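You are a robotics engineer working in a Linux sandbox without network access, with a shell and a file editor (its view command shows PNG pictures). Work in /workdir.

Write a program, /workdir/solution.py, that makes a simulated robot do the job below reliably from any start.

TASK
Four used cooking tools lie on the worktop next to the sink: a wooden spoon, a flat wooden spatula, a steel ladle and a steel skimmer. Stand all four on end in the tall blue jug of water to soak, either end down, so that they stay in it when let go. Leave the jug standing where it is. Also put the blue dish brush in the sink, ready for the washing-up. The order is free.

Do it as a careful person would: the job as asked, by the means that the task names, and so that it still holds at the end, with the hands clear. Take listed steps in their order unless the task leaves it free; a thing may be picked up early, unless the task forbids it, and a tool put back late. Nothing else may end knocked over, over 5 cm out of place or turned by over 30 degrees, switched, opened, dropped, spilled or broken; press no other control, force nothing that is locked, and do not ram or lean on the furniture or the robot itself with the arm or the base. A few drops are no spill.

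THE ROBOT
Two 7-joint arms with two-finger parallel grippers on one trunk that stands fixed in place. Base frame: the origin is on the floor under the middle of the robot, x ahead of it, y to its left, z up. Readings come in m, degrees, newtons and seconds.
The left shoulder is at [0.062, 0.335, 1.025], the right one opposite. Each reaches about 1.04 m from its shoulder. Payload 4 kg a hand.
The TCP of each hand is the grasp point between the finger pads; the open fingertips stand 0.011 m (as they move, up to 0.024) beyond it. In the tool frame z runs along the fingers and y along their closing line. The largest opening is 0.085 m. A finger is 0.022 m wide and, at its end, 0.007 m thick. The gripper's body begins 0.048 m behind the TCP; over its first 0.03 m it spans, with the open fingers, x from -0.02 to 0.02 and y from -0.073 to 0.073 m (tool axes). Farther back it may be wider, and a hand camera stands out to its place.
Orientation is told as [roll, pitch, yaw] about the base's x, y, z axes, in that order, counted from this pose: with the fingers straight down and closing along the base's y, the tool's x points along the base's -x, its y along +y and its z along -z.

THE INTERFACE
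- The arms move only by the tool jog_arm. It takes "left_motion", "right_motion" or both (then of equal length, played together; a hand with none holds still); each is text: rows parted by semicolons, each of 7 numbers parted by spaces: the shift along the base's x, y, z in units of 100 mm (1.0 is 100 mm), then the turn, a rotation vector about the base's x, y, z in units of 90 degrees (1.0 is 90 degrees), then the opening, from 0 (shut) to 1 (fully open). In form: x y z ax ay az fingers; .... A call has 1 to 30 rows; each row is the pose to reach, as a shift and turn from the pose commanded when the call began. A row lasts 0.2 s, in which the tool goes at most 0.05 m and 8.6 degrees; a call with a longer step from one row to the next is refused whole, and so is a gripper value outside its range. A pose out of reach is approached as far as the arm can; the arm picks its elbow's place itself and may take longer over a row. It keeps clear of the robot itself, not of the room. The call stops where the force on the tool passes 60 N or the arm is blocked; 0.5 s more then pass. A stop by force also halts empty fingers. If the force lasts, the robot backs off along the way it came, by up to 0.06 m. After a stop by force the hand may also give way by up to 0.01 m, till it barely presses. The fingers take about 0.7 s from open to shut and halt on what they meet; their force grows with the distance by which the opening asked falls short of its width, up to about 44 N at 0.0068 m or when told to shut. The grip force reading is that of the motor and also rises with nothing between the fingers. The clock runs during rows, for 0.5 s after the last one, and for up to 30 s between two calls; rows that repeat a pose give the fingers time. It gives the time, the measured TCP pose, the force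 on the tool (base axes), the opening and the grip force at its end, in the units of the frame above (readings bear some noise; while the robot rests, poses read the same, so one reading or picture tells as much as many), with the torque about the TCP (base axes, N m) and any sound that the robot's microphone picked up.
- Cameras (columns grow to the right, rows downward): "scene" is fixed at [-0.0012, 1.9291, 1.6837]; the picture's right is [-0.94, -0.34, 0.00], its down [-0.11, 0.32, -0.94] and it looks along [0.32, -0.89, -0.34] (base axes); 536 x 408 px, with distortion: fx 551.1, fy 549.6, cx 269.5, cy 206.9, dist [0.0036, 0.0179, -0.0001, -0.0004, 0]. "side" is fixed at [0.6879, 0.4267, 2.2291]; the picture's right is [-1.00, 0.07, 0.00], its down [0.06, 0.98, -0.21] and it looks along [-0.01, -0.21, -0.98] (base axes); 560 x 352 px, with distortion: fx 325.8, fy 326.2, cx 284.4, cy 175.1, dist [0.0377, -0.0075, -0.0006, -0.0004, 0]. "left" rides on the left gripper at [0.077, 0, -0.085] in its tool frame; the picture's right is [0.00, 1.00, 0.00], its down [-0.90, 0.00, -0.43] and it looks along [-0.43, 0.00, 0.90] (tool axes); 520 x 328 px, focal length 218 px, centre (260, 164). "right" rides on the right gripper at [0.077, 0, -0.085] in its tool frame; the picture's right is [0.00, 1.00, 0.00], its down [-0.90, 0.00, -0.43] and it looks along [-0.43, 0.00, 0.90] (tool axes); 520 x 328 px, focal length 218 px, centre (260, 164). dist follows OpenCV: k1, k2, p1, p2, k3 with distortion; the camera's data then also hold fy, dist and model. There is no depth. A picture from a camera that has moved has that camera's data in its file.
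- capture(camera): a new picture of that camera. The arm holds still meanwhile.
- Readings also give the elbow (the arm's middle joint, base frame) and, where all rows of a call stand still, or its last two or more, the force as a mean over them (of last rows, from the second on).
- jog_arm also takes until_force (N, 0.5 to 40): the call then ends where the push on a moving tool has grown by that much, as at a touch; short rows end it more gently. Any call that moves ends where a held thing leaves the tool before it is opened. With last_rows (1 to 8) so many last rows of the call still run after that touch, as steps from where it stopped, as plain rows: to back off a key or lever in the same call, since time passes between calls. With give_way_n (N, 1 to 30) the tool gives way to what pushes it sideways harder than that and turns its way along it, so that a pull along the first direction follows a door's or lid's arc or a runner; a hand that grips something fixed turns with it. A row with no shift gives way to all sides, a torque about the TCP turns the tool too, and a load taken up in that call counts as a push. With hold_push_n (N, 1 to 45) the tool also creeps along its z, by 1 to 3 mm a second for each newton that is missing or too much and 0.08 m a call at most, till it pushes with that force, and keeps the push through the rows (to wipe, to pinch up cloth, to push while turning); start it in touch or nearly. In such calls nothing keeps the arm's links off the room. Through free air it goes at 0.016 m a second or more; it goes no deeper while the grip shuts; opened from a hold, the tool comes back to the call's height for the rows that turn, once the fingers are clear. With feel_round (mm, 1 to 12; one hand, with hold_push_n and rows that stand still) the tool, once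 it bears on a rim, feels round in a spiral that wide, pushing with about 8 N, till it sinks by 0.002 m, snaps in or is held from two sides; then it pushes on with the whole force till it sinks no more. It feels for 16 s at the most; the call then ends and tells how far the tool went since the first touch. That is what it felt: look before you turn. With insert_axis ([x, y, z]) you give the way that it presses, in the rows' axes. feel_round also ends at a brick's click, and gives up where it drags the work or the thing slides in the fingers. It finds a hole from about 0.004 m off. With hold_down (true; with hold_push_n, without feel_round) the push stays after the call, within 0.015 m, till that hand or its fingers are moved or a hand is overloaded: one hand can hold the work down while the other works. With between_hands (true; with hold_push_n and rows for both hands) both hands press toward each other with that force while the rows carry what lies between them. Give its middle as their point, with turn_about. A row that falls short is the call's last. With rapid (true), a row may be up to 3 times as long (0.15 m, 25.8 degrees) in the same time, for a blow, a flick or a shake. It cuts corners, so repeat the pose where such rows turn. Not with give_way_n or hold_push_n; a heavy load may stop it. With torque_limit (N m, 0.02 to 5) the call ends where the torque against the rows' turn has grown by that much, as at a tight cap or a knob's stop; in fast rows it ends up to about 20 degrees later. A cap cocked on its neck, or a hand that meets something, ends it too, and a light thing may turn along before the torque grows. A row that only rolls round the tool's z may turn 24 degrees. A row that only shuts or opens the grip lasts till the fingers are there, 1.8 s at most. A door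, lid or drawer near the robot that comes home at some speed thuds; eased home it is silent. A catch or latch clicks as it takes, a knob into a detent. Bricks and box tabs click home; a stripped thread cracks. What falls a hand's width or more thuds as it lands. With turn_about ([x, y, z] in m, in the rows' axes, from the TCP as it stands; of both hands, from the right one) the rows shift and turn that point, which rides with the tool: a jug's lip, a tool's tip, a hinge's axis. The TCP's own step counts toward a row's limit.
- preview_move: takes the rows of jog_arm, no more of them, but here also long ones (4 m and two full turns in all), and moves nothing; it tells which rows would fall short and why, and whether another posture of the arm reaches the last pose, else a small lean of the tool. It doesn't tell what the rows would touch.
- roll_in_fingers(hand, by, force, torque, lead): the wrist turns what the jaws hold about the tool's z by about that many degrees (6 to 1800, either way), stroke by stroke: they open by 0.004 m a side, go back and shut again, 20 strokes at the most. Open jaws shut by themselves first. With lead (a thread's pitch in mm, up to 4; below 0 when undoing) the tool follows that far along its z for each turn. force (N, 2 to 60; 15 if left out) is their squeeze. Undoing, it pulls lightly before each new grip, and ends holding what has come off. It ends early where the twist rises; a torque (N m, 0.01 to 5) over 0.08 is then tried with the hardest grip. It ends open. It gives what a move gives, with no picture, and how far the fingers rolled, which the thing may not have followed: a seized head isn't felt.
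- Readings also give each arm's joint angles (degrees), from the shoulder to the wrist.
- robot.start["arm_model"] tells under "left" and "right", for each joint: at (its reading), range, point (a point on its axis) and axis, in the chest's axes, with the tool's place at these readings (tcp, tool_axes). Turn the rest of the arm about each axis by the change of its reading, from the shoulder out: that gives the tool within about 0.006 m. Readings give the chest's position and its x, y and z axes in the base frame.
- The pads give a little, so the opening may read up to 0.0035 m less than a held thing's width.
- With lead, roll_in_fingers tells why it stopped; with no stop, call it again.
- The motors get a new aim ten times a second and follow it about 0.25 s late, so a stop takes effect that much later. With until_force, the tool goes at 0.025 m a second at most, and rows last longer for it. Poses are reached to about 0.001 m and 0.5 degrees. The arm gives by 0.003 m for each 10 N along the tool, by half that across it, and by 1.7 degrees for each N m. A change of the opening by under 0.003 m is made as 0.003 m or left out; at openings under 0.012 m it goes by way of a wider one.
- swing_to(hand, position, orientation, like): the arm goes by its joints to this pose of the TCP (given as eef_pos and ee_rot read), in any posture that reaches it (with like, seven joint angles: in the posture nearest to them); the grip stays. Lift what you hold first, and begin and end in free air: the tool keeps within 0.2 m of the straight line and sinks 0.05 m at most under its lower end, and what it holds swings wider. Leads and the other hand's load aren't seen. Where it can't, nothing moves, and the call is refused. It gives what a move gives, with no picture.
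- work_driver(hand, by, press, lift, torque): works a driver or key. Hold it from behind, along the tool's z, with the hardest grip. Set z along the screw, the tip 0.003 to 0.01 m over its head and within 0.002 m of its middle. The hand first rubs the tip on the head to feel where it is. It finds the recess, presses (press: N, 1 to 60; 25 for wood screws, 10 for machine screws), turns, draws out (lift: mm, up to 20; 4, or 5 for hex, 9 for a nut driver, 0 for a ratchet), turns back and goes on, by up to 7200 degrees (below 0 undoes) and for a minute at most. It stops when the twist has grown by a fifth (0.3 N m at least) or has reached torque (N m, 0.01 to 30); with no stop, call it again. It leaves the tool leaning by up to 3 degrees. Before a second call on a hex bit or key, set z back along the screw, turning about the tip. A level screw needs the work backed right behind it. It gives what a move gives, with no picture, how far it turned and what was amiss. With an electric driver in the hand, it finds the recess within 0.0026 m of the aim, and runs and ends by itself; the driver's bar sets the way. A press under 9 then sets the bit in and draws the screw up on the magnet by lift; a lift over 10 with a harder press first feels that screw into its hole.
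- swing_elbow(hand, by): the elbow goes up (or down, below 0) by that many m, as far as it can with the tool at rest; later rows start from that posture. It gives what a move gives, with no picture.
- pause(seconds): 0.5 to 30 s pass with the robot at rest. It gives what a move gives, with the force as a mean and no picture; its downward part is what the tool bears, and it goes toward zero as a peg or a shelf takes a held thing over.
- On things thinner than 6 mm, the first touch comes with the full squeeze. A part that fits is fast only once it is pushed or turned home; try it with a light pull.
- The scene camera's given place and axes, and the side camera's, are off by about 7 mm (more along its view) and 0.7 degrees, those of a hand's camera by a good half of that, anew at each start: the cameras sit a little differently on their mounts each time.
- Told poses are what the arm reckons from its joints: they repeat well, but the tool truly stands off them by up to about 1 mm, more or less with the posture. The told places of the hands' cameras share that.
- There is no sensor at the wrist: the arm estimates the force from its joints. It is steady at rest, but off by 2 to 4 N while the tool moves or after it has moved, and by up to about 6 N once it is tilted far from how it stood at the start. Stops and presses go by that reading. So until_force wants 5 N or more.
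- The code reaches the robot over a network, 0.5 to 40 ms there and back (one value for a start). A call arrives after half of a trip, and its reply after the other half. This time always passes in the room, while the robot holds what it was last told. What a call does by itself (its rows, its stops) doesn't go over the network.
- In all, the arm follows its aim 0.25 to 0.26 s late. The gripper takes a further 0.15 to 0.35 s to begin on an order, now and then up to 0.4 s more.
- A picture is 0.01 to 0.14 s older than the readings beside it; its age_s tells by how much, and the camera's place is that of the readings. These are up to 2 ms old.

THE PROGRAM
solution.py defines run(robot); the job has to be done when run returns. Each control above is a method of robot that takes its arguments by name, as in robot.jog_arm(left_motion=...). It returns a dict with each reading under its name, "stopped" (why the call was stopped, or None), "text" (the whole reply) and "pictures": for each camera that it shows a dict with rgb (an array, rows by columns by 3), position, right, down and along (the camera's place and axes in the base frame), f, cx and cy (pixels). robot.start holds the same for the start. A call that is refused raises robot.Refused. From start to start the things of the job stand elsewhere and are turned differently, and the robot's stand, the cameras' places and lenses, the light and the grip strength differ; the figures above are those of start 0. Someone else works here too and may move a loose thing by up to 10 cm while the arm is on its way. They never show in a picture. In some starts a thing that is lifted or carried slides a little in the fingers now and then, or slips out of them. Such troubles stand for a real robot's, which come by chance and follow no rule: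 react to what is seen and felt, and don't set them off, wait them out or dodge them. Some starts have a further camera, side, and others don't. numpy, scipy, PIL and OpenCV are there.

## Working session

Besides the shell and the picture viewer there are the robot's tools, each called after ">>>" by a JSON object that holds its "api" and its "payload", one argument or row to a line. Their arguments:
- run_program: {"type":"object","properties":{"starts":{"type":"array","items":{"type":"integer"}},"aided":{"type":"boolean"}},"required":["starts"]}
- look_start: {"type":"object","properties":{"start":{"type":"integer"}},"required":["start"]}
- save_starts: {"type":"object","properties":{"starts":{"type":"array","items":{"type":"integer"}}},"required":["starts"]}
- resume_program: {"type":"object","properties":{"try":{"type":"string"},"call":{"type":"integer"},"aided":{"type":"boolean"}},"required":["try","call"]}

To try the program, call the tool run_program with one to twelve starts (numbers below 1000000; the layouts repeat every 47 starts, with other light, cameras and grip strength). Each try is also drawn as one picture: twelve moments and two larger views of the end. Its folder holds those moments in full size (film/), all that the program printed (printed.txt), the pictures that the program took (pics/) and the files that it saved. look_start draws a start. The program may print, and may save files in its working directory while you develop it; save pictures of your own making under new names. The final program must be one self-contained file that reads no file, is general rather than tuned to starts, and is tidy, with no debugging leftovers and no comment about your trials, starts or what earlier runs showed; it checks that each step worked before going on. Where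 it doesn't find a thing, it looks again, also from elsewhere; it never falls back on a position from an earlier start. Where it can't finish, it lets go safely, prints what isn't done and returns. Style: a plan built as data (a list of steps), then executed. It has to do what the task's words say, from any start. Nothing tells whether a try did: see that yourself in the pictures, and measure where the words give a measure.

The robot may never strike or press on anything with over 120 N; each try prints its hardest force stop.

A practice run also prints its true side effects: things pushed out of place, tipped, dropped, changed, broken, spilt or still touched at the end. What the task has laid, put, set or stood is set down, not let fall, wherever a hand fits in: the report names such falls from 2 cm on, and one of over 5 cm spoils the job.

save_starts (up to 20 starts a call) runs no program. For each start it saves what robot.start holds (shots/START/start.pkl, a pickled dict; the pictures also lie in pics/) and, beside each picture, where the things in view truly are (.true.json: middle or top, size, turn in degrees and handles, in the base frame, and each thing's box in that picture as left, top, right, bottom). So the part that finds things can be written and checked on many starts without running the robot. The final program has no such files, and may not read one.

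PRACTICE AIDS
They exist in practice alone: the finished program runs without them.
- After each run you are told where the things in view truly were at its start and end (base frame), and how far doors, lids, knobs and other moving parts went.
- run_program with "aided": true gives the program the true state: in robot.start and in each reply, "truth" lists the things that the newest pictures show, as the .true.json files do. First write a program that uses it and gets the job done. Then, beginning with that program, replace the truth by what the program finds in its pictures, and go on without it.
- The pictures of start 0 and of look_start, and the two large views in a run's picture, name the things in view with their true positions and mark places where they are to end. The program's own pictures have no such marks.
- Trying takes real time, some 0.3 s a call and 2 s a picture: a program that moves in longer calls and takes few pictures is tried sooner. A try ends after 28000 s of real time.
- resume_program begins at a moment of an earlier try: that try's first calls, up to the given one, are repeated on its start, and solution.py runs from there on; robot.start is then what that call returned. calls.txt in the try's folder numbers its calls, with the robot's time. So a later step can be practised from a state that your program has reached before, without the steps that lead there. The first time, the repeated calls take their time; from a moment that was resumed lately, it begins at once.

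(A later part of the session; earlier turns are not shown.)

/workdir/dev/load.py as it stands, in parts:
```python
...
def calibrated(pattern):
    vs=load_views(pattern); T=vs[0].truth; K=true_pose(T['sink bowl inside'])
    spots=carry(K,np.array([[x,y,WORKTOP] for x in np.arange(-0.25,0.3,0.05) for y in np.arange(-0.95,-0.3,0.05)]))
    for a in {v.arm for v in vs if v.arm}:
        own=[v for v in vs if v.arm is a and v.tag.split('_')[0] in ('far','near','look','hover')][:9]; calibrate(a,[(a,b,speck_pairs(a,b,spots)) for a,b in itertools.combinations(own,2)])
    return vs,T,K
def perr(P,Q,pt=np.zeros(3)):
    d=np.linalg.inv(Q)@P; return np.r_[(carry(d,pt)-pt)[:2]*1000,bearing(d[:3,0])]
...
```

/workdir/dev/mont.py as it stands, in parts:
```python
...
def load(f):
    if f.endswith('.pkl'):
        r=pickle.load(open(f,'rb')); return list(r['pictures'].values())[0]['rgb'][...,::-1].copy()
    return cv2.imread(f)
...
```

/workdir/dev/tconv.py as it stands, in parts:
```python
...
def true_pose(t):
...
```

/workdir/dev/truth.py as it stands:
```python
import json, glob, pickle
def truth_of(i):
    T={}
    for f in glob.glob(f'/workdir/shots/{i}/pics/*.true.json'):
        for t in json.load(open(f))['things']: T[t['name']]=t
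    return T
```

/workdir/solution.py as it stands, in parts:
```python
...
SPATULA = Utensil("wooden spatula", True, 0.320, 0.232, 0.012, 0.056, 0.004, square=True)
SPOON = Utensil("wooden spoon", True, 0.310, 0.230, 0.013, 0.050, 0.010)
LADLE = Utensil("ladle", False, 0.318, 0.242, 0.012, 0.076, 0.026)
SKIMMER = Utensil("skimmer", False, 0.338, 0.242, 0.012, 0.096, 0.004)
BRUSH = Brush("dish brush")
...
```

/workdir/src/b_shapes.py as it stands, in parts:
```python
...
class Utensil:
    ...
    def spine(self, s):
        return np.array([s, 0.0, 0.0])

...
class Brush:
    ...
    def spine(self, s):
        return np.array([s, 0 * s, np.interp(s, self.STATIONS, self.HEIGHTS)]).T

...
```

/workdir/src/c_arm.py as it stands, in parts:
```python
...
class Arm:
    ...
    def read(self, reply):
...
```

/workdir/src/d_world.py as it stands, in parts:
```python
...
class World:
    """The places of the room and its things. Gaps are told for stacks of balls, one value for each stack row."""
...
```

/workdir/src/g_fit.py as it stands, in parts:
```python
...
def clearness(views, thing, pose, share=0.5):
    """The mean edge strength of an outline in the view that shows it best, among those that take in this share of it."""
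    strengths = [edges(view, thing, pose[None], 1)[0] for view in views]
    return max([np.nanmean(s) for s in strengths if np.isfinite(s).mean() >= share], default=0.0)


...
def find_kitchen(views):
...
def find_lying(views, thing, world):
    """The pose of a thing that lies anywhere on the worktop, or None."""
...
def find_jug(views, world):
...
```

```bash
cd /workdir; cat src/f_view.py src/g_fit.py
```

```text
# ---------------------------------------------------------------- pictures

def ramp(values, low, high):
    return np.clip((values - low) / (high - low), 0, 1)


class View:
    """One picture. Its layers are brightness and warmth (both logarithmic) and the likeness to a material."""

    def __init__(self, picture, arm=None):
        self.arm = arm
        axes = np.transpose([picture["right"], picture["down"], picture["along"]])
        self.told = frame(picture["position"], Rotation.from_matrix(axes).as_matrix())
        self.focus = np.array([picture["f"], picture.get("fy", picture["f"])])
        self.centre = np.array([picture["cx"], picture["cy"]]) - 0.5
        self.distortion = picture.get("dist", (0.0, 0.0))[:2]
        rgb = picture["rgb"].astype(np.float32)
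        self.light = np.log(rgb.mean(-1) + 10)
        red, green, blue = np.moveaxis(np.log(rgb + 10), -1, 0)
        self.hidden = np.zeros(red.shape, bool) if arm is None else self.finger_shadow(arm.width)
        plain = ~self.hidden & (np.abs(red - green - 0.05) < 0.2) & (np.abs(red - blue - 0.1) < 0.4) & (self.light > 4.2)
        self.warmth, self.redness = (tint - (np.median(tint[plain]) if plain.any() else 0) for tint in (red - blue, red - green))
        self.cache = {}

    @property
    def pose(self):
        return self.told if self.arm is None else self.told @ self.arm.mount

    def finger_shadow(self, width):
        """The pixels that the hand's own fingers cover."""
        mask = np.zeros(self.light.shape, np.uint8)
        tip, half = fingertip_reach(width), width / 2
        sections = [(0.012, half - 0.002, half + 0.010, tip + 0.003), (0.013, half - 0.002, half + 0.015, tip - 0.036),
                    (0.019, half - 0.008, half + 0.025, tip - 0.048), (0.02, half / 2, 0.05 + half / 2, -0.058),
                    (0.02, half / 2, 0.05 + half / 2, -0.066), (0.042, -0.01, 0.06, -0.07)]
        for side, pair in itertools.product((1, -1), zip(sections, sections[1:])):
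            corners = np.array([[x, side * y, z] for depth, *ys, z in pair for x in (depth, -depth) for y in ys])
            local = (corners - CAMERA_PLACE) @ CAMERA_AXES
            pixels = local[:, :2] / local[:, 2:] * self.focus + self.centre
            cv2.fillConvexPoly(mask, cv2.convexHull(pixels.astype(np.int32)), 1)
        return mask > 0

    def likeness(self, material):
        warmth, redness = (cv2.GaussianBlur(tint, (0, 0), 0.6) for tint in (self.warmth, self.redness))
        if material == "wood":
            return ramp(warmth, 0.1, 0.3) * ramp(redness - 0.5 * warmth, 0.12, 0.04)
        if material == "blue":
            return ramp(-warmth, 0.15, 0.4)
        if material == "green":
            return ramp(-redness, 0.1, 0.25) * ramp(warmth - redness, 0.0, 0.1)
        return ramp(np.abs(warmth), 0.4, 0.2)

    def layers(self, material, blur):
        if (material, blur) not in self.cache:
            stack = cv2.GaussianBlur(np.dstack([self.light, self.warmth, self.likeness(material)]), (0, 0), 0.5 * blur)
            stack[self.hidden] = np.nan
            self.cache[material, blur] = stack
        return self.cache[material, blur]

    def pixels(self, points):
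        local = (points - self.pose[:3, 3]) @ self.pose[:3, :3]
        slopes = local[..., :2] / np.maximum(local[..., 2:], 1e-3)
        if any(self.distortion):
            square = np.minimum((slopes ** 2).sum(-1, keepdims=True), 1.5)
            slopes = slopes * (1 + self.distortion[0] * square + self.distortion[1] * square ** 2)
        return np.clip(slopes * self.focus + self.centre, -99, 9999)

    def rays(self, pixels):
        return np.c_[(pixels - self.centre) / self.focus, np.ones(len(pixels))] @ self.pose[:3, :3].T

    def on_level(self, pixels, height):
        rays = self.rays(pixels)
        return self.pose[:3, 3] + rays * (height - self.pose[2, 3]) / np.minimum(rays[:, 2:], -1e-3)

    def pixel_size(self, point):
        return np.linalg.norm(point - self.pose[:3, 3]) / self.focus[0]

    def sample(self, points, material, blur=1):
        return look_up(self.layers(material, blur), self.pixels(points))


def look_up(layers, pixels):
    """The layers at these pixels; nan outside the picture."""
    places = pixels.astype(np.float32).reshape(len(pixels), -1, 2)
    return cv2.remap(layers, places, None, cv2.INTER_LINEAR, borderValue=(np.nan,) * 3).reshape(*pixels.shape[:-1], 3)


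def level_grid(shape, cell):
    """Points of a level grid round the origin; its rows run along x."""
    x, y = np.meshgrid(*((np.arange(n) - (n - 1) / 2) * cell for n in shape), indexing="ij")
    return np.stack([x, y, 0 * x], -1)


def speck_pairs(a, b, spots):
    """Pixels of two views that show the same specks of the worktop, near these spots."""
    cell, reach, pairs = 0.0012, 16, []
    for spot in spots:
        small, large = (view.sample(spot + level_grid((n, n), cell), "grey") for view, n in ((a, 40), (b, 40 + 2 * reach)))
        if np.isnan(small).any() or np.isnan(large).any() or small[..., 2].min() < 0.5:
            continue
        small, large = (np.clip(p[..., 0] - cv2.GaussianBlur(p[..., 0], (0, 0), 4), -0.06, 0.06) for p in (small, large))
        fit = cv2.matchTemplate(large, small, cv2.TM_CCOEFF_NORMED)
        i, j = np.unravel_index(fit.argmax(), fit.shape)
        if fit[i, j] > 0.4 and 0 < i < 2 * reach and 0 < j < 2 * reach:
            peaks = [k + (p[2] - p[0]) / (4 * p[1] - 2 * p[0] - 2 * p[2]) for k, p in ((i, fit[i - 1:i + 2, j]), (j, fit[i, j - 1:j + 2]))]
            pairs.append([a.pixels(spot), b.pixels(spot + np.append(np.subtract(peaks, reach) * cell, 0))])
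    return np.reshape(pairs, (-1, 2, 2))


def calibrate(arm, matches):
    """Find how the hand's camera sits on its mount, so that its views agree about the worktop."""
    def misfit(error):
        arm.mount = frame(error[:3] * 0.004, Rotation.from_rotvec(error[3:] * 0.007).as_matrix())
        gaps = [(a.on_level(pairs[:, 0], WORKTOP) - b.on_level(pairs[:, 1], WORKTOP)).ravel() / 0.0005 for a, b, pairs in matches]
        return np.concatenate([error, *gaps])

    misfit(optimize.least_squares(misfit, np.zeros(6), loss="cauchy").x)


# ---------------------------------------------------------------- fitting outlines to pictures

CHANCE = 0.2    # the edge strength that bare worktop shows


def edge_strength(inner, outer):
    """From 0 to 1: how much the mean layers inside and outside of a piece of outline look like a thing's edge."""
    step = np.hypot(inner[..., 0] - outer[..., 0], 0.6 * (inner[..., 1] - outer[..., 1]))
    return inner[..., 2] * step / (step + 0.1)


def edges(view, thing, poses, blur):
    """The edge strength of each piece of a thing's outline, for a stack of its poses; nan where it is out of sight."""
    outline = thing.outline(carry(np.linalg.inv(poses[0]), view.pose[:3, 3]), abs(poses[0, 2, 2]) > 0.95)
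    pixels = view.pixels(carry(poses, outline.reshape(-1, 3))).reshape(len(poses), *outline.shape[:2], 2)
    along = pixels[:, :, -1:] - pixels[:, :, :1]
    outward = along[..., ::-1] * [-blur, blur] / (np.linalg.norm(along, axis=-1, keepdims=True) + 1e-6)
    layers = view.layers(thing.material, blur)
    return edge_strength(*(look_up(layers, pixels + side * outward).mean(2) for side in (-1, 1)))


def support(views, thing, poses, blur=1):
    """How well the views bear out each of the poses: 0 by chance, up to about 0.6."""
    return sum(np.nan_to_num(edges(view, thing, poses, blur) - CHANCE).mean(1) for view in views) / len(views)


def nudges(pose, pivot, steps):
    """The pose, shifted along and turned about its own axes through a pivot; one for each row of steps."""
    moves = np.tile(np.eye(4), (len(steps), 1, 1))
    moves[:, :3, :3] = Rotation.from_rotvec(steps[:, 3:], degrees=True).as_matrix()
    moves[:, :3, 3] = steps[:, :3] + pivot - moves[:, :3, :3] @ pivot
    return pose @ moves


def fit(views, thing, poses_at, spread, blurs=(2, 2, 1, 1, 1, 1), count=400):
    """The best supported pose among poses_at(rows of numbers), searched in ever smaller spreads, and its support."""
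    random = np.random.default_rng(0)
    best = np.zeros((1, len(spread)))
    for k, blur in enumerate(blurs):
        trials = np.vstack([best, best[random.integers(len(best), size=count)] + random.normal(size=(count, len(spread))) * spread / 2 ** k])
        values = support(views, thing, poses_at(trials), blur)
        best = trials[np.argsort(-values)[:10]]
    return poses_at(best[:1])[0], values.max()


def fit_level(views, thing, pose, shift, degrees, **options):
    """Fit a thing that may shift and turn on the level."""
    pivot = thing.outline(UP).mean((0, 1))
    return fit(views, thing, lambda steps: nudges(pose, pivot, steps), np.array([*shift, 0, 0, 0, degrees]), **options)


def sweep(views, thing, area, shape, cell, yaws, blur=1, free=None):
    """Likely poses of a level thing anywhere on a grid round the frame area, the best first."""
    outline = thing.outline(UP)
    middles, runs = outline.mean(1), outline[:, -1] - outline[:, 0]
    grid = carry(area, level_grid(shape, cell) + middles[:, 2].mean() * UP)
    flats = [view.sample(grid, thing.material, blur) for view in views]
    margin = int(np.linalg.norm(middles, axis=1).max() / cell) + 2
    maps = []
    for direction in np.arange(0.0, 360.0, 15.0):
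        kernels = np.zeros((2, 11, 11), np.float32)
        for kernel, side in zip(kernels, (90, -90)):
            for x, y, _ in np.linspace(-4, 4, 17)[:, None] * heading(direction) + heading(direction + side):
                kernel += np.outer(*(np.maximum(0, 1 - np.abs(np.arange(-5, 6) - v)) for v in (x, y))) / 17
        strength = sum(np.nan_to_num(edge_strength(*(cv2.filter2D(flat, -1, kernel) for kernel in kernels)) - CHANCE) for flat in flats)
        maps.append(np.pad(strength if free is None else strength * free(grid), margin))
    found = []
    for yaw in yaws:
        offsets = np.rint(middles @ turn(UP, yaw).T / cell).astype(int) + margin
        kinds = np.rint((bearing(runs.T) + yaw) / 15).astype(int) % 24
        total = sum(maps[k][i:i + shape[0], j:j + shape[1]] for k, (i, j, _) in zip(kinds, offsets))
        place = level_grid(shape, cell)[np.unravel_index(total.argmax(), shape)]
        found.append((total.max(), area @ frame(place, turn(UP, yaw))))
    poses = []
    for _, pose in sorted(found, key=lambda item: -item[0]):
        if all(np.abs(carry(pose, middles) - carry(other, middles)).max() > 15 * cell for other in poses):
            poses.append(pose)
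    return poses


# ---------------------------------------------------------------- finding the things

def clearness(views, thing, pose, share=0.5):
    """The mean edge strength of an outline in the view that shows it best, among those that take in this share of it."""
    strengths = [edges(view, thing, pose[None], 1)[0] for view in views]
    return max([np.nanmean(s) for s in strengths if np.isfinite(s).mean() >= share], default=0.0)


def best_fit(views, thing, guesses, shift, degrees, **options):
    return max((fit_level(views, thing, guess, shift, degrees, **options) for guess in guesses), key=lambda result: result[1])[0]


def find_kitchen(views):
    guesses = sweep(views, KITCHEN, frame([0.7, 0, 0]), (250, 360), 0.008, np.arange(-75, 76, 1.5), blur=3)
    top = level_grid((8, 9), 0.07).reshape(-1, 3) + [0.02, -0.63, WORKTOP]
    guesses = [guess for guess in guesses if np.linalg.inv(guess)[0, 3] < FRONT_EDGE - 0.2
               and likeness_at(views, "grey", carry(guess, top)[None])[0] > 0.25 / len(views)]
    if not guesses:
        return None
    pose = best_fit(views, KITCHEN, guesses[:4], (0.015, 0.015), 1.5, blurs=(4, 3, 2, 2, 1, 1))
    return pose if clearness(views, KITCHEN, pose, 0.3) > 0.35 else None


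def find_lying(views, thing, world):
    """The pose of a thing that lies anywhere on the worktop, or None."""
    others = world.balls_of(world.lying, thing)

    def free(grid):
        near_others = np.ones(grid.shape[:2], np.uint8)
        for x, y, _, r in carry_balls(np.linalg.inv(area), others) / 0.002:
            cv2.circle(near_others, (round(y + grid.shape[1] / 2), round(x + grid.shape[0] / 2)), round(r + 2), 0, -1)
        return near_others * world.over_worktop(grid, 0.008 if thing.material == "grey" else -0.06)

    area = world.kitchen @ frame([0, -0.63, WORKTOP + thing.rest])
    guesses = sweep(views, thing, area, (380, 440), 0.002, np.arange(0, 360, 3), free=free)
    pose = best_fit(views, thing, guesses[:5], (0.015, 0.004), 1.5)
    return pose if clearness(views, thing, pose) > thing.plain else None


def likeness_at(views, material, points):
    """The mean likeness to a material of each row of points, less one half; what is out of sight counts as 0."""
    return sum(np.nan_to_num(view.sample(points, material)[..., 2] - 0.5).mean(-1) for view in views) / len(views)


def find_jug(views, world):
    spots = carry(world.kitchen, level_grid((66, 76), 0.01).reshape(-1, 3) + [0.02, -0.63, WORKTOP])
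    body = np.vstack([arc(z * UP, 0.035, 0.035, 0, 351)[::5] for z in (0.02, 0.07, 0.12, 0.18)])
    guess = frame(spots[likeness_at(views, "blue", spots[:, None] + body).argmax()])
    pose = best_fit(views, JUG, [guess], (0.015, 0.015), 0, blurs=(5, 4, 3, 2, 1, 1, 1))
    if clearness(views, JUG, pose, 0.6) < 0.4:
        return None
    turned = nudges(pose, 0 * UP, np.outer(np.arange(0, 360, 4), np.eye(6)[5]))
    handles = carry(turned, pieces(JUG.HANDLE, 0.03).reshape(-1, 3))
    votes = np.zeros(len(turned))
    for view in views:
        sight = unit((handles - view.pose[:3, 3])[..., :2])
        offset = (pose[:3, 3] - view.pose[:3, 3])[:2]
        beside = np.abs(sight @ [-offset[1], offset[0]]) > JUG_OUTER + 0.008
        votes += (np.nan_to_num(view.sample(handles, "blue", 3)[..., 2] - 0.25) * beside).sum(1)
    return turned[votes.argmax()]


def find_sponge(views, world):
    """Balls that fill the sponge, which has a green top."""
    spots = carry(world.kitchen, level_grid((44, 50), 0.015).reshape(-1, 3) + [0.02, -0.63, WORKTOP + 0.032])
    green = spots[likeness_at(views, "green", spots[:, None]) > 0.2 / len(views)]
    return np.c_[green - 0.012 * UP, np.full(len(green), 0.02)]


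@dataclass(frozen=True)
class Head:
    """The part of a tool that shows above the fingers, or above the jug."""
    tool: Utensil

    @property
    def material(self):
        return self.tool.material

    def outline(self, eye, lying=False):
        outline = self.tool.outline(eye, lying)
        return outline[outline[:, 0, 0] > 0.2]


def find_held(view, tool, pose, grip):
    """The pose of a held tool, which may have slid along the fingers or turned between them; None if it is unclear."""
    spread = np.array([0.008, 0.001, 0.002, 1.0, 3.0, 0.5])
    pose, _ = fit([view], Head(tool), lambda steps: nudges(pose, grip, steps), spread, blurs=(6, 5, 4, 3, 2, 2), count=900)
    return pose if clearness([view], Head(tool), pose, 0.3) > 0.0 else None


def leaning(jug, angles):
    """Poses of a tool that stands in the jug, for rows of: where it rests on the rim, how far askew its foot is, its twist."""
    toward, askew, twist = np.transpose(angles)
    feet = jug[:3, 3] + JUG_FLOOR * UP - (JUG_INNER - 0.007) * heading(toward + askew)
    x = unit(jug[:3, 3] + JUG_RIM * UP + (JUG_INNER - 0.004) * heading(toward) - feet)
    y = unit(np.cross(heading(twist), x))
    poses = np.tile(np.eye(4), (len(x), 1, 1))
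    poses[:, :3] = np.stack([x, y, np.cross(x, y), feet], -1)
    return poses


def find_soaking(views, tool, jug, pose):
    """The pose of a tool that stands in the jug near this pose; None if it does not show there."""
    angles = np.array([bearing(pose[:3, 0]), 0, bearing(pose[:3, 2])])
    pose, _ = fit(views, Head(tool), lambda steps: nudges(leaning(jug, angles + steps[:, :3]), tool.neck * EX, steps[:, 3:]),
                  np.array([35, 30, 35, 0.005, 0.003, 0.003, 0, 0, 0]), blurs=(4, 3, 2, 2, 1, 1), count=1500)
    return pose if clearness(views, Head(tool), pose) > 0.0 else None
```

```bash
cd /workdir; cat dev/load.py dev/aided_job.py dev/collect.py dev/tconv.py
```

```text
import sys,time,glob,pickle; sys.path.insert(0,'/workdir/dev')
from truth import *
for f in sorted(glob.glob('/workdir/src/[a-g]_*.py'))+['/workdir/dev/tconv.py']: exec(compile(open(f).read(),f,'exec'))
np.set_printoptions(precision=3,suppress=True,linewidth=200)
class F: pass
def fake(i):
    r=F(); r.start=pickle.load(open(f'/workdir/shots/{i%47}/start.pkl','rb')); return r
class FArm:
    def __init__(s,side): s.side=side; s.mount=np.eye(4); s.width=0.085
def load_views(pattern,arms=None):
    arms=arms or {s:FArm(s) for s in ('left','right')}; out=[]
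    for f in sorted(glob.glob(pattern)):
        r=pickle.load(open(f,'rb')); (cam,pic),=r['pictures'].items()
        arm=arms.get(cam)
        if arm: arm.pose,arm.width=r['poses'][cam]
        v=View(pic,arm); v.rgb=pic['rgb']; v.truth=r.get('truth'); v.tag=r['tag']; v.file=f; v.cam=cam
        if arm: v.tcp,v.width=r['poses'][cam]
        out.append(v)
    return out
def grid(ims,cols,out='/tmp/m.png',sc=1):
    h=max(i.shape[0] for i in ims); w=max(i.shape[1] for i in ims); L=[]
    for i in ims:
        if i.ndim==2: i=np.dstack([i]*3)
        c=np.zeros((h,w,3),np.uint8); c[:i.shape[0],:i.shape[1]]=np.nan_to_num(i).clip(0,255); L.append(c)
    while len(L)%cols: L.append(np.zeros_like(L[0]))
    m=np.vstack([np.hstack(L[r:r+cols]) for r in range(0,len(L),cols)])[...,::-1]
    cv2.imwrite(out,cv2.resize(m,None,fx=sc,fy=sc,interpolation=cv2.INTER_AREA if sc<1 else cv2.INTER_CUBIC))
STARTS=(0,1,3,4,5,7,9,11,13,17,22,24)
def calibrated(pattern):
    vs=load_views(pattern); T=vs[0].truth; K=true_pose(T['sink bowl inside'])
    spots=carry(K,np.array([[x,y,WORKTOP] for x in np.arange(-0.25,0.3,0.05) for y in np.arange(-0.95,-0.3,0.05)]))
    for a in {v.arm for v in vs if v.arm}:
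        own=[v for v in vs if v.arm is a and v.tag.split('_')[0] in ('far','near','look','hover')][:9]; calibrate(a,[(a,b,speck_pairs(a,b,spots)) for a,b in itertools.combinations(own,2)])
    return vs,T,K
def perr(P,Q,pt=np.zeros(3)):
    d=np.linalg.inv(Q)@P; return np.r_[(carry(d,pt)-pt)[:2]*1000,bearing(d[:3,0])]
def draw(v,thing,P,im=None,col=(255,0,0),sc=1):
    if im is None: im=cv2.resize(v.rgb,None,fx=sc,fy=sc,interpolation=cv2.INTER_CUBIC)
    for u,w in v.pixels(carry(P,thing.outline(carry(np.linalg.inv(P),v.pose[:3,3]),abs(P[2,2])>0.95).reshape(-1,3))):
        cv2.circle(im,(int(round((u+.5)*sc-.5)),int(round((w+.5)*sc-.5))),0 if sc<2 else 1,col,-1)
    return im
import pickle
np.set_printoptions(precision=4,suppress=True,linewidth=200)
NO_LOAD=np.zeros((0,4))
class Job:
    def __init__(self, robot):
        self.robot=robot; self.arms=[Arm(robot,'left'),Arm(robot,'right')]; self.world=World(); self.planner=Planner(self.world,self.arms)
        self.T={t['name']:t for t in robot.start['truth']}; self.n=0; self.load={a:NO_LOAD for a in self.arms}; self.held=None
        self.sync()
    def sync(self):
        w=self.world; w.kitchen=true_pose(self.T['sink bowl inside']); w.jug=true_pose(self.T['enamel jug'])
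        for n,th in THINGS.items():
            t=self.T[n]
            if th is self.held or th in w.soaking:
                w.lying.pop(th,None)
                if th in w.soaking:
                    c=np.array(t['centre']); el=np.radians(t['tilt']-90); d=unit((c-w.jug[:3,3])*[1,1,0]); x=d*np.cos(el)+UP*abs(np.sin(el))
                    y=heading(t['yaw']+180.); y=unit(y-x*(x@y)); w.soaking[th]=frame(c-x*th.length/2,np.c_[x,y,np.cross(x,y)])
            else: w.lying[th]=true_pose(t)
    def shot(self, cam, tag):
        r=self.robot.capture(camera=cam); self.n+=1
        old=dict(self.T); self.T.update({t['name']:t for t in r['truth']})
        for n,t in self.T.items():
            if n in old and 'centre' in t and (self.held is None or n!=self.held.name) and np.linalg.norm(np.subtract(t['centre'],old[n]['centre']))>0.004 and not(n in THINGS and THINGS[n] in self.world.soaking): print('   MOVED',n,old[n]['centre'],t['centre'],t.get('yaw'),t.get('tilt'),'at',tag)
        pickle.dump(dict(pictures=r['pictures'],truth=self.T,tag=tag,poses={a.side:(a.pose,a.width) for a in self.arms}),open('cap_%03d_%s.pkl'%(self.n,tag),'wb'))
        self.sync()
    def inhand(self,g,tag):
        self.shot(g.arm.side,tag); t=self.T[g.thing.name]
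        mid=np.array([g.thing.length/2,0,0.02 if g.thing is BRUSH else 0]); want=carry(g.arm.pose@g.hold,mid)
        print('   hold',tag,'off(mm, hand)',np.round(1000*g.arm.pose[:3,:3].T@(t['centre']-want)),'tilt',t['tilt'],'w',g.arm.width,g.arm.reply[g.arm.side+'_grasp_force'],'t',g.arm.reply['t'])
    def travel(self, arm, pose, joints=None):
        if joints is None: joints=self.planner.posture(arm,[pose],arm.joints)
        if joints is None: raise Trouble('out of reach')
        route=self.planner.route(arm,joints,self.load[arm])
        if route is None: raise Trouble('no route')
        stops=[]
        for a,b in zip([arm.joints]+route,route):
            for n in range(1,8):
                z=arm.forward(np.linspace(a,b,6*n+1))[1][:,2,3]
                if np.abs(b-a).max()/n<100 and all(z[6*k:6*k+7].min()>min(z[6*k],z[6*k+6])-0.03 for k in range(n)): break
            stops+=list(np.linspace(a,b,n+1)[1:])
        poses=arm.forward(np.array(stops))[1]; poses[-1]=pose
        for q,p in zip(stops,poses):
            try: s=arm.swing(p,q)
            except self.robot.Refused as e:
                print('   refused',arm.joints,q); s=arm.glide(list(arm.forward(np.linspace(arm.joints,q,6)[1:-1])[1])+[p])
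            if s: raise Trouble('swing: '+s)
            if np.abs(arm.joints-q).max()>20: print('   posture off',arm.joints,q)
    def glide(self,arm,poses,**kw):
        s=arm.glide(poses,**kw); e=difference(arm.pose,poses[-1])
        if s or np.linalg.norm(e[0])>0.003: print('   glide',s and s[:70],e[0],np.degrees(np.linalg.norm(e[1])).round(1),arm.joints,arm.force)
        return s
    def park(self,arm):
        s=np.sign(arm.shoulder[1])
        self.travel(arm,frame([0.42,0.42*s,1.3],turn(UP,-25*s)@turn(EY,-45)@turn(UP,180)@FINGERS_DOWN))
    def survey(self):
        for arm in self.arms:
            s=np.sign(arm.shoulder[1])
            for az in (45,0,-30):
                self.travel(arm,frame(arm.shoulder*[1,1,0]+0.42*heading(az*s*1.)+1.33*UP,turn(UP,az*s)@turn(EY,-40)@turn(UP,180)@FINGERS_DOWN)); self.shot(arm.side,'survey')
            self.park(arm)
    def touch(self,arm,pose,step=0.0012):
        s=arm.glide([pose],step=step,until_force=6); return s
    def pick(self,g):
        arm,th=g.arm,g.thing
        arm.set_fingers(0.085)
        v=self.planner.vantage(arm,carry(self.world.lying[th],th.spine(th.length*0.6)),0.24,g.pose[:3,:3],NO_LOAD)
        if v is None: print('   no vantage')
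        else: self.travel(arm,*v); self.shot(arm.side,'look_'+th.name.split()[-1])
        return g
    def take(self,g):
        arm,th=g.arm,g.thing
        arm.set_fingers(g.opening)
        poses=[lifted(arm,g.pose,0.05),lifted(arm,g.pose,0.025),g.pose]
        self.travel(arm,poses[0],self.planner.posture(arm,poses,arm.joints)); self.shot(arm.side,'hover_'+th.name.split()[-1])
        if np.linalg.norm(self.world.lying[th][:3,3]-(g.pose@g.hold)[:3,3])>0.004 and not g.way[4]: raise Trouble('moved')
        low=shifted(g.pose,0.005*UP); self.glide(arm,[poses[1],low],step=0.012); self.glide(arm,[low])
        if g.floor_gap<0.003:
            s=self.touch(arm,shifted(g.pose,-0.01*UP)); print('   touch',bool(s),arm.pose[:3,3]-g.pose[:3,3],arm.force)
        else: self.glide(arm,[g.pose],step=0.004)
        arm.set_fingers(0.0); self.held=th; print('   shut',arm.pose[:3,3]-g.pose[:3,3],arm.force)
        g.hold=np.linalg.inv(arm.pose)@g.pose@g.hold; g.hold[1,3]-=carry(g.hold,th.spine(g.way[0]))[1]; g.pose=arm.pose.copy()
        self.inhand(g,'shut_'+th.name.split()[-1])
        if th is SKIMMER and SPATULA in self.world.lying: pass
        self.glide(arm,[lifted(arm,arm.pose,0.03),lifted(arm,arm.pose,0.07)],step=0.012)
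        self.load[arm]=carry_balls(g.hold,th.balls); self.inhand(g,'lift_'+th.name.split()[-1])
        if arm.width<0.004: self.held=None; self.load[arm]=NO_LOAD; raise Trouble('lost')
    def release(self,g,opening):
        g.arm.set_fingers(opening); self.held=None; self.load[g.arm]=NO_LOAD
    def to_jug(self,g):
        arm,th=g.arm,g.thing; w=self.world; n=th.name.split()[-1]
        rim=w.jug[:3,3]+0.15*UP; az=bearing(rim-arm.shoulder)
        sd=np.sign(self.world.local(rim)[1]+0.62); v=self.planner.vantage(arm,rim,0.33,turn(UP,az+12*sd)@turn(EY,-65)@turn(UP,180)@FINGERS_DOWN,self.load[arm],column=0.65*sd)
        if v is None: print('   no jug vantage')
        else: self.travel(arm,*v); self.inhand(g,'jugview_'+n)
        poses=self.planner.insertion(arm,th,g.hold)
        if poses is None: raise Trouble('no insertion')
        fin=poses[-1]@g.hold; print('   plan lean az',round(wrap(bearing(fin[:3,0])-az)),'lean',round(np.degrees(np.arccos(fin[2,0]))),'risk',self.planner.insertion_risk(th,g.hold,poses).round(2))
        self.travel(arm,poses[0],self.planner.posture(arm,poses,arm.joints)); self.inhand(g,'entry_'+n)
        other=[a for a in self.arms if a is not arm][0]
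        s=self.glide(arm,[poses[1]],step=0.005,until_force=6); self.inhand(g,'mid_'+n)
        s=self.glide(arm,[shifted(poses[2],0.012*UP)],step=0.003,until_force=6)
        s=self.touch(arm,shifted(poses[2],-0.012*UP)); print('   floor',bool(s),arm.pose[:3,3]-poses[2][:3,3],arm.force)
        dz=(arm.pose[2,3]-poses[2][2,3]+0.002)*UP
        
        self.glide(arm,[shifted(poses[2],dz),shifted(poses[3],dz)],step=0.006,step_degrees=2); self.inhand(g,'lean_'+n); before=self.T[th.name]['centre']
        self.release(g,0.032); w.soaking[th]=None
        self.glide(arm,[back_off(arm.pose,0.05),back_off(arm.pose,0.11)],step=0.01); self.shot(arm.side,'after_'+n)
        arm.set_fingers(0.085)
        v=self.planner.vantage(arm,w.jug[:3,3]+0.2*UP,0.22,turn(UP,az)@turn(EY,-65)@turn(UP,180)@FINGERS_DOWN,NO_LOAD)
        if v: self.travel(arm,*v); self.shot(arm.side,'check_'+n)
        print('   drop',round(before[2]-self.T[th.name]['centre'][2],3),'jug',self.T['enamel jug']['centre'],self.T['enamel jug']['yaw'],self.T['enamel jug']['tilt'])
        for k in w.soaking:
            t=self.T[k.name]; d=np.array(t['centre'])-w.jug[:3,3]; print('     in jug',k.name,'az',round(wrap(bearing(d)-az)),'rho %.3f'%np.hypot(*d[:2]),'lean',180-t['tilt'],'yaw',round(wrap(t['yaw']-az)),t['foot_top_z'])
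    def to_sink(self,g):
        arm=g.arm; poses=self.planner.sink_placement(arm,g.hold)
        if poses is None: raise Trouble('no sink place')
        self.travel(arm,poses[0],self.planner.posture(arm,poses,arm.joints)); self.inhand(g,'oversink')
        self.glide(arm,[*poses[1:-1],shifted(poses[-1],0.015*UP)],step=0.012)
        s=self.touch(arm,shifted(poses[-1],-0.02*UP),0.0015); print('   sink floor',bool(s),arm.pose[:3,3]-poses[-1][:3,3],arm.force)
        self.glide(arm,[shifted(arm.pose,0.0015*UP)]); self.inhand(g,'insink')
        self.release(g,0.05); self.glide(arm,list(poses[-2::-1]),step=0.015); self.shot(arm.side,'after_brush')
    def lay(self,g,pose):
        arm=g.arm; poses=[lifted(arm,pose,0.07),lifted(arm,pose,0.025),shifted(pose,0.008*UP)]
        self.travel(arm,poses[0],self.planner.posture(arm,poses,arm.joints)); self.inhand(g,'overspot')
        self.glide(arm,poses[1:],step=0.012); self.touch(arm,shifted(pose,-0.008*UP)); self.glide(arm,[shifted(arm.pose,0.0015*UP)])
        self.release(g,min(g.opening,0.05)); self.glide(arm,poses[1::-1],step=0.012); self.shot(arm.side,'laid')
    def do(self,th):
        last=None
        for k in range(5):
            try:
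                g,spot=self.planner.next_move(th)
                for a in self.arms:
                    if a is not g.arm and a is self.busy: self.park(a)
                self.busy=g.arm
                self.pick(g); g2,spot=self.planner.next_move(th)
                if g2.arm is not g.arm: continue
                g=g2; print(th.name,g.arm.side,g.way,'relay' if spot is not None else '')
                self.take(g)
                if spot is not None: self.lay(g,spot); continue
                (self.to_sink if th is BRUSH else self.to_jug)(g); return
            except (Trouble,self.robot.Refused) as e:
                print('TROUBLE',e)
                if self.held is not None and g.arm.width>0.004: raise
                self.held=None; self.load[g.arm]=NO_LOAD; self.shot('side','trouble'); print(self.T[th.name])
def run(robot):
    j=Job(robot); j.busy=None
    for th in (SPATULA,LADLE,SKIMMER,SPOON): j.do(th)
    j.shot('scene','end')
def facing(yaw,tilt):
    return turn(UP,yaw)@turn(EY,-tilt)@turn(UP,180)@FINGERS_DOWN
def run(robot):
    j=Job(robot); w=j.world
    for arm in j.arms:
        s=np.sign(arm.shoulder[1])
        j.travel(arm,frame(arm.shoulder*[1,1,0]+0.38*heading(0.)+1.33*UP,facing(0,62))); j.shot(arm.side,'far')
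    arm=j.planner.nearest_arm(w.jug[:3,3]); ky=bearing(w.kitchen[:3,0])
    for (x,y),yaw,d in (((-0.12,-0.78),-60,0.32),((0.0,-0.6),0,0.38),((-0.1,-0.42),60,0.32)):
        v=j.planner.vantage(arm,carry(w.kitchen,np.array([x,y,WORKTOP])),d,facing(ky+yaw,15),NO_LOAD)
        if v is None: print('no vantage',x,y); continue
        try: j.travel(arm,*v); j.shot(arm.side,'near')
        except Trouble as e: print(e)
    j.shot('scene','scene')

THINGS = {t.name: t for t in (SPATULA, SPOON, LADLE, SKIMMER, BRUSH)}
def true_pose(t):
    n=t['name']
    if n=='sink bowl inside': return frame([*t['top'][:2],0],turn(UP,t['yaw']+90))
    if n=='enamel jug': return frame([*t['centre'][:2],t['foot_top_z'][0]],turn(UP,t['yaw']))@frame([-0.025,0,0])
    if n=='dish brush': return frame([*t['centre'][:2],t['centre'][2]-0.02],turn(UP,t['yaw']))@frame([-0.125,0,0])
    th=THINGS[n]
    R=turn(UP,t['yaw']+90)@turn(EY,-(t['tilt']-90))
    return frame(t['centre'],R)@frame([-th.length/2,0,0])
```

```bash
cd /workdir; ls runs; ls runs/010_start0 runs/009_start2 runs/009_start9; ls /tmp/*.py; cat dev/truth.py dev/plantest.py dev/base.py dev/vis.py
```

```text
003_start1
004_start1
005_start1
006_start1
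007_start1
008_start1
009_start2
009_start9
010_start0
010_start1
010_start11
010_start13
010_start17
010_start22
010_start24
010_start3
010_start4
010_start5
010_start7
010_start9
runs/009_start2:
calls.txt
cap_001_look_spatula.pkl
cap_002_hover_spatula.pkl
cap_003_shut_spatula.pkl
cap_004_lift_spatula.pkl
cap_005_jugview_spatula.pkl
cap_006_entry_spatula.pkl
cap_007_mid_spatula.pkl
cap_008_lean_spatula.pkl
cap_009_after_spatula.pkl
cap_010_check_spatula.pkl
cap_011_look_ladle.pkl
cap_012_hover_ladle.pkl
cap_013_shut_ladle.pkl
cap_014_lift_ladle.pkl
cap_015_jugview_ladle.pkl
cap_016_entry_ladle.pkl
cap_017_mid_ladle.pkl
cap_018_lean_ladle.pkl
cap_019_after_ladle.pkl
cap_020_check_ladle.pkl
cap_021_look_skimmer.pkl
cap_022_hover_skimmer.pkl
cap_023_shut_skimmer.pkl
cap_024_lift_skimmer.pkl
cap_025_jugview_skimmer.pkl
cap_026_entry_skimmer.pkl
cap_027_mid_skimmer.pkl
cap_028_lean_skimmer.pkl
cap_029_after_skimmer.pkl
cap_030_check_skimmer.pkl
cap_031_look_spoon.pkl
cap_032_hover_spoon.pkl
cap_033_shut_spoon.pkl
cap_034_lift_spoon.pkl
cap_035_jugview_spoon.pkl
cap_036_entry_spoon.pkl
cap_037_mid_spoon.pkl
cap_038_lean_spoon.pkl
cap_039_after_spoon.pkl
cap_040_check_spoon.pkl
cap_041_end.pkl
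film
film.png
pics
printed.txt
solution.py

runs/009_start9:
calls.txt
cap_001_look_spatula.pkl
cap_002_hover_spatula.pkl
cap_003_shut_spatula.pkl
cap_004_lift_spatula.pkl
cap_005_trouble.pkl
cap_006_look_spatula.pkl
cap_007_hover_spatula.pkl
cap_008_shut_spatula.pkl
cap_009_lift_spatula.pkl
cap_010_jugview_spatula.pkl
cap_011_entry_spatula.pkl
cap_012_mid_spatula.pkl
cap_013_lean_spatula.pkl
cap_014_after_spatula.pkl
cap_015_check_spatula.pkl
cap_016_look_ladle.pkl
cap_017_hover_ladle.pkl
cap_018_shut_ladle.pkl
cap_019_lift_ladle.pkl
cap_020_jugview_ladle.pkl
cap_021_entry_ladle.pkl
cap_022_mid_ladle.pkl
cap_023_lean_ladle.pkl
cap_024_after_ladle.pkl
cap_025_check_ladle.pkl
cap_026_look_skimmer.pkl
cap_027_hover_skimmer.pkl
cap_028_shut_skimmer.pkl
cap_029_lift_skimmer.pkl
cap_030_jugview_skimmer.pkl
cap_031_trouble.pkl
cap_032_look_skimmer.pkl
cap_033_hover_skimmer.pkl
cap_034_shut_skimmer.pkl
cap_035_lift_skimmer.pkl
cap_036_trouble.pkl
cap_037_look_skimmer.pkl
cap_038_hover_skimmer.pkl
cap_039_shut_skimmer.pkl
cap_040_lift_skimmer.pkl
cap_041_overspot.pkl
cap_042_laid.pkl
cap_043_look_skimmer.pkl
cap_044_hover_skimmer.pkl
cap_045_shut_skimmer.pkl
cap_046_lift_skimmer.pkl
cap_047_trouble.pkl
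cap_048_look_skimmer.pkl
cap_049_hover_skimmer.pkl
cap_050_shut_skimmer.pkl
cap_051_lift_skimmer.pkl
cap_052_trouble.pkl
cap_053_look_spoon.pkl
cap_054_hover_spoon.pkl
cap_055_shut_spoon.pkl
cap_056_lift_spoon.pkl
cap_057_trouble.pkl
cap_058_look_spoon.pkl
cap_059_hover_spoon.pkl
cap_060_shut_spoon.pkl
cap_061_lift_spoon.pkl
cap_062_jugview_spoon.pkl
cap_063_entry_spoon.pkl
cap_064_mid_spoon.pkl
cap_065_lean_spoon.pkl
cap_066_after_spoon.pkl
cap_067_check_spoon.pkl
cap_068_end.pkl
film
film.png
pics
printed.txt
solution.py

runs/010_start0:
calls.txt
cap_001_far.pkl
cap_002_far.pkl
cap_003_near.pkl
cap_004_near.pkl
cap_005_near.pkl
cap_006_scene.pkl
film
film.png
pics
printed.txt
solution.py
/tmp/t.py
/tmp/t2.py
import json, glob, pickle
def truth_of(i):
    T={}
    for f in glob.glob(f'/workdir/shots/{i}/pics/*.true.json'):
        for t in json.load(open(f))['things']: T[t['name']]=t
    return T
import sys,time; sys.path.insert(0,'/workdir/dev')
from truth import *
for f in ('src/a_head.py','src/b_shapes.py','src/c_arm.py','src/d_world.py','src/e_plan.py','dev/tconv.py'): exec(open('/workdir/'+f).read())
np.set_printoptions(precision=3,suppress=True,linewidth=200)
class F: pass
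for i in map(int,sys.argv[1:]):
    r=F(); r.start=pickle.load(open(f'/workdir/shots/{i}/start.pkl','rb')); T=truth_of(i)
    arms=[Arm(r,'left'),Arm(r,'right')]; w=World(); w.kitchen=true_pose(T['sink bowl inside']); w.jug=true_pose(T['enamel jug'])
    w.lying={th:true_pose(T[n]) for n,th in THINGS.items()}; P=Planner(w,arms)
    out=[]; t0=time.time()
    for th in (BRUSH,SPATULA,LADLE,SKIMMER,SPOON):
        s=th.name.split()[-1]+':'
        try:
            for k in range(3):
                g,pose=P.next_move(th); s+=' %s(%.2f %d p%d r%d s%d c%.1f)'%(g.arm.side[0],*g.way,g.cost)
                if pose is None: break
                w.lying[th]=pose@g.hold; s+='>'
            del w.lying[th]
            if th is not BRUSH:
                ps=P.insertion(g.arm,th,g.hold); fin=ps[-1]@g.hold; d=heading(bearing(fin[:3,0]))
                s+=' [a%d g%d l%d r%.1f]'%(wrap(bearing(d)-bearing(w.jug[:3,3]-g.arm.shoulder)),wrap(bearing(ps[2][:3,2])-bearing(w.jug[:3,3]-g.arm.shoulder)),round(np.degrees(np.arccos(fin[2,0]))),P.insertion_risk(th,g.hold,ps))
                w.soaking[th]=frame(w.jug[:3,3]+JUG_FLOOR*UP-0.036*d,turn(np.cross(UP,d),23)@np.c_[UP,np.cross(-d,UP),-d])
        except Trouble as e: s+=' FAIL'; w.lying.pop(th,None)
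        out.append(s)
    print(i,'r=%.2f'%min(np.linalg.norm((w.jug[:3,3]-a.shoulder)[:2]) for a in arms),'%.0fs'%(time.time()-t0),' | '.join(out),flush=True)
import numpy as np, pickle, time
from scipy.spatial.transform import Rotation as Rot
R0 = np.diag([-1.0, 1.0, -1.0])
def rpy2R(r): return Rot.from_euler('xyz', r, degrees=True).as_matrix() @ R0
def pose(rd, h): return np.array(rd[h+'_eef_pos']), rpy2R(rd[h+'_ee_rot'])
class Bot:
    def __init__(s, robot):
        s.r = robot; s.rd = robot.start; s.open = {'left':1.0,'right':1.0}; s.n=0
    def go(s, h, p=None, R=None, o=None, step=0.04, ang=7, **kw):
        p0, Ra = pose(s.rd, h)
        p = p0 if p is None else np.array(p, float); R = Ra if R is None else R
        if o is not None: s.open[h] = o
        while True:
            d = p - p0; w = Rot.from_matrix(R @ Ra.T).as_rotvec()
            n = int(max(1, np.ceil(np.linalg.norm(d)/step), np.ceil(np.degrees(np.linalg.norm(w))/ang)))
            m = min(n, 30)
            rows = '; '.join(' '.join('%.4f' % v for v in [*(d*k/n*10), *(w*k/n/(np.pi/2)), s.open[h]]) for k in range(1, m+1))
            s.rd = s.r.jog_arm(**{h+'_motion': rows}, **kw)
            if m == n or s.rd['stopped']: break
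            p0, Ra = pose(s.rd, h)
        pp, RR = pose(s.rd, h)
        print(h, 'to', np.round(p,3), 'err', np.round(pp-p,4), 'ang', round(np.degrees(Rot.from_matrix(R@RR.T).magnitude()),1), s.rd['stopped'], s.rd[h+'_joint angles'], 'F', s.rd[h+'_wrist_force'], 'w', s.rd[h+'_gripper_width'], s.rd[h+'_grasp_force'], 't', s.rd['t'], list(s.rd.get('pictures',{})))
        return s.rd
    def cap(s, c, name=None):
        r = s.r.capture(camera=c)
        s.n += 1
        pickle.dump(r, open('cap_%s.pkl' % (name or s.n), 'wb'))
        return r
import numpy as np, cv2, pickle
def cap(f):
    r=pickle.load(open(f,'rb')); return list(r['pictures'].values())[0]
def project(c,P):
    d=np.asarray(P,float)-c['position']; z=d@c['along']; x=d@c['right']/z; y=d@c['down']/z
    if 'dist' in c:
        k1,k2,p1,p2,k3=c['dist']; r2=x*x+y*y; g=1+k1*r2+k2*r2**2+k3*r2**3
        x,y=x*g+2*p1*x*y+p2*(r2+2*x*x), y*g+p1*(r2+2*y*y)+2*p2*x*y
    return np.stack([c['cx']+c['f']*x, c['cy']+c.get('fy',c['f'])*y],-1)
def ray(c,u,v):
    d=c['along']+c['right']*(u-c['cx'])/c['f']+c['down']*(v-c['cy'])/c.get('fy',c['f']); return d/np.linalg.norm(d)
def tri(obs):
    A=np.zeros((3,3));b=np.zeros(3)
    for c,u,v in obs:
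        d=ray(c,u,v); M=np.eye(3)-np.outer(d,d); A+=M; b+=M@c['position']
    return np.linalg.solve(A,b)
def ortho(c,o,a,b,na,nb,res):
    I,J=np.meshgrid(np.arange(na),np.arange(nb))
    P=np.asarray(o)+I[...,None]*res*np.asarray(a)+J[...,None]*res*np.asarray(b)
    uv=project(c,P).astype(np.float32)-0.5
    return cv2.remap(c['rgb'],uv[...,0],uv[...,1],cv2.INTER_CUBIC)
```

```bash
cd /workdir; cat > dev/ptest.py <<'E'
exec(open('/workdir/dev/load.py').read())
for s in map(int,sys.argv[1:]):
    t0=time.time()
    vs,T,K=calibrated(f'/workdir/runs/010_start{s}/cap_*.pkl'); hv=[v for v in vs if v.arm]; far=[v for v in hv if v.tag=='far']; near=[v for v in hv if v.tag=='near']
    w=World(); k=find_kitchen(far); out=f'{s:2d} kfar '+(str(perr(k,K,np.array([0,-0.6,0])).round(1)) if k is not None else 'None')
    w.kitchen=K
    j=find_jug(hv,w); J=true_pose(T['enamel jug']); out+=' jug '+(str(perr(j,J).round(1)) if j is not None else 'None')
    for th in (BRUSH,SPATULA,SPOON,LADLE,SKIMMER):
        p=find_lying(near,th,w)
        if p is None: out+=' %s None'%th.name[-5:]; continue
        w.lying[th]=p; out+=' %s %s c%.2f'%(th.name[-5:],perr(p,true_pose(T[th.name]),th.spine(0.2)).round(1),clearness(near,th,p))
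    print(out,'%.0fs'%(time.time()-t0),flush=True)
E
(python3 dev/ptest.py 0 1 3 4 5 7 & python3 dev/ptest.py 9 11 13 17 22 24; wait) 2>&1
```

```text
 9 kfar [ -9.2 776.8  -1.5] jug None brush [-1.5 -2.5  0. ] c0.65 atula [-0.1  1.2 -0.3] c0.62 spoon [-0.9  1.6  0.1] c0.58 ladle [ 2.4 -1.2 -0.8] c0.49 immer [-0.2  0.9 -0.4] c0.42 8s
 0 kfar [8.3 5.7 0.1] jug [-1.   0.5  5. ] brush [-2.4 -4.  -0. ] c0.66 atula [ 1.1  3.  -0. ] c0.71 spoon [0.7 3.  0.1] c0.62 ladle [-0.4 -3.2 -0.1] c0.51 immer [-0.1  4.1  0.3] c0.53 8s
11 kfar [ -8.  776.4   0.3] jug [ -2.4   3.  -41. ] brush [-1.2 -2.   0.2] c0.64 atula [-0.4  1.1 -0.1] c0.63 spoon [-1.   0.7  0.4] c0.58 ladle [ 0.5 -1.   0. ] c0.51 immer [-0.9  1.  -0.3] c0.51 7s
 1 kfar [-3.2 -1.1 -0.4] jug [ -0.1  -3.  111. ] brush [-1.4 -0.8 -0.4] c0.61 atula [-0.7 -0.1  0. ] c0.63 spoon [-1.   0.1  0.2] c0.58 ladle [-0.1 -0.7 -0.2] c0.47 immer [ 0.2 -0.6 -0.4] c0.47 7s
13 kfar [ 0.2 -3.4 -0. ] jug [ 2.3  1.9 -2. ] brush [-1.6  1.5  0.6] c0.71 atula [ 1.2 -1.3 -0.3] c0.76 spoon [ 1.8 -1.8  0. ] c0.66 ladle [ 0.9  0.5 -0.9] c0.56 immer [ 0.1 -0.9 -0.1] c0.52 9s
 3 kfar [-0.9 -1.3  0.1] jug [-0.5  0.8 -1. ] brush [-0.9 -2.  -0.7] c0.67 atula [ 1.2  1.7 -0.2] c0.71 spoon [2.2 1.2 0.1] c0.64 ladle [ 0.5  0.6 -0.3] c0.54 immer [0.4 2.5 0.8] c0.51 9s
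17 kfar [3.8 0.8 0.2] jug [ 0.7 -0.3 10. ] brush [-0.9 -2.4 -0.5] c0.69 atula [ 0.2  1.4 -0.2] c0.64 spoon [0.2 1.4 0.3] c0.59 ladle [ 0.6 -1.2 -0.6] c0.51 immer [ 0.3  1.7 -0.2] c0.42 9s
 4 kfar [ 1.2  2.4 -0. ] jug [ 1.   3.5 -4. ] brush [ 0.3 -4.2 -0.8] c0.71 atula [ 1.1 -1.7 -0. ] c0.73 spoon [ 0.3 -1.6  0.2] c0.63 ladle [-0.8  2.5 -0.5] c0.51 immer [-0.1 -1.1  1. ] c0.52 10s
22 kfar [-3.  -2.2 -0.5] jug [-3.2  0.2  6. ] brush [-1.5 -1.7 -0.1] c0.68 atula [ 0.2  0.4 -0.4] c0.70 spoon [-0.1  0.1  0. ] c0.62 ladle [ 2.5  0.3 -0.7] c0.48 immer [-0.5  0.   0.1] c0.50 9s
 5 kfar [-0.7  6.9 -0.4] jug [-2.1 -1.2  4. ] brush [-1.4 -1.1  0.3] c0.67 atula [ 0.3  1.3 -0.2] c0.67 spoon [0.8 0.7 0.2] c0.62 ladle [ 3.5 -0.1 -0.8] c0.53 immer [-1.5  0.3  0.2] c0.50 10s
24 kfar [-4.   0.6 -0.1] jug [ 0.8  0.7 -1. ] brush [-3.5 -0.8 -1.2] c0.63 atula [-1.5  1.2 -0. ] c0.68 spoon [-1.8  1.4  0.3] c0.61 ladle [ 0.5  0.9 -0.6] c0.58 immer [-1.5 -0.1  0.2] c0.50 9s
 7 kfar [-2.1  4.8 -0.5] jug [ 0.7  1.7 -2. ] brush [-1.5 -3.2 -1.1] c0.67 atula [ 1.3 -0.4 -0.2] c0.67 spoon [ 0.4 -0.  -0. ] c0.64 ladle [ 0.7 -1.  -0.3] c0.51 immer [ 0.6 -1.2 -0.1] c0.50 8s
```

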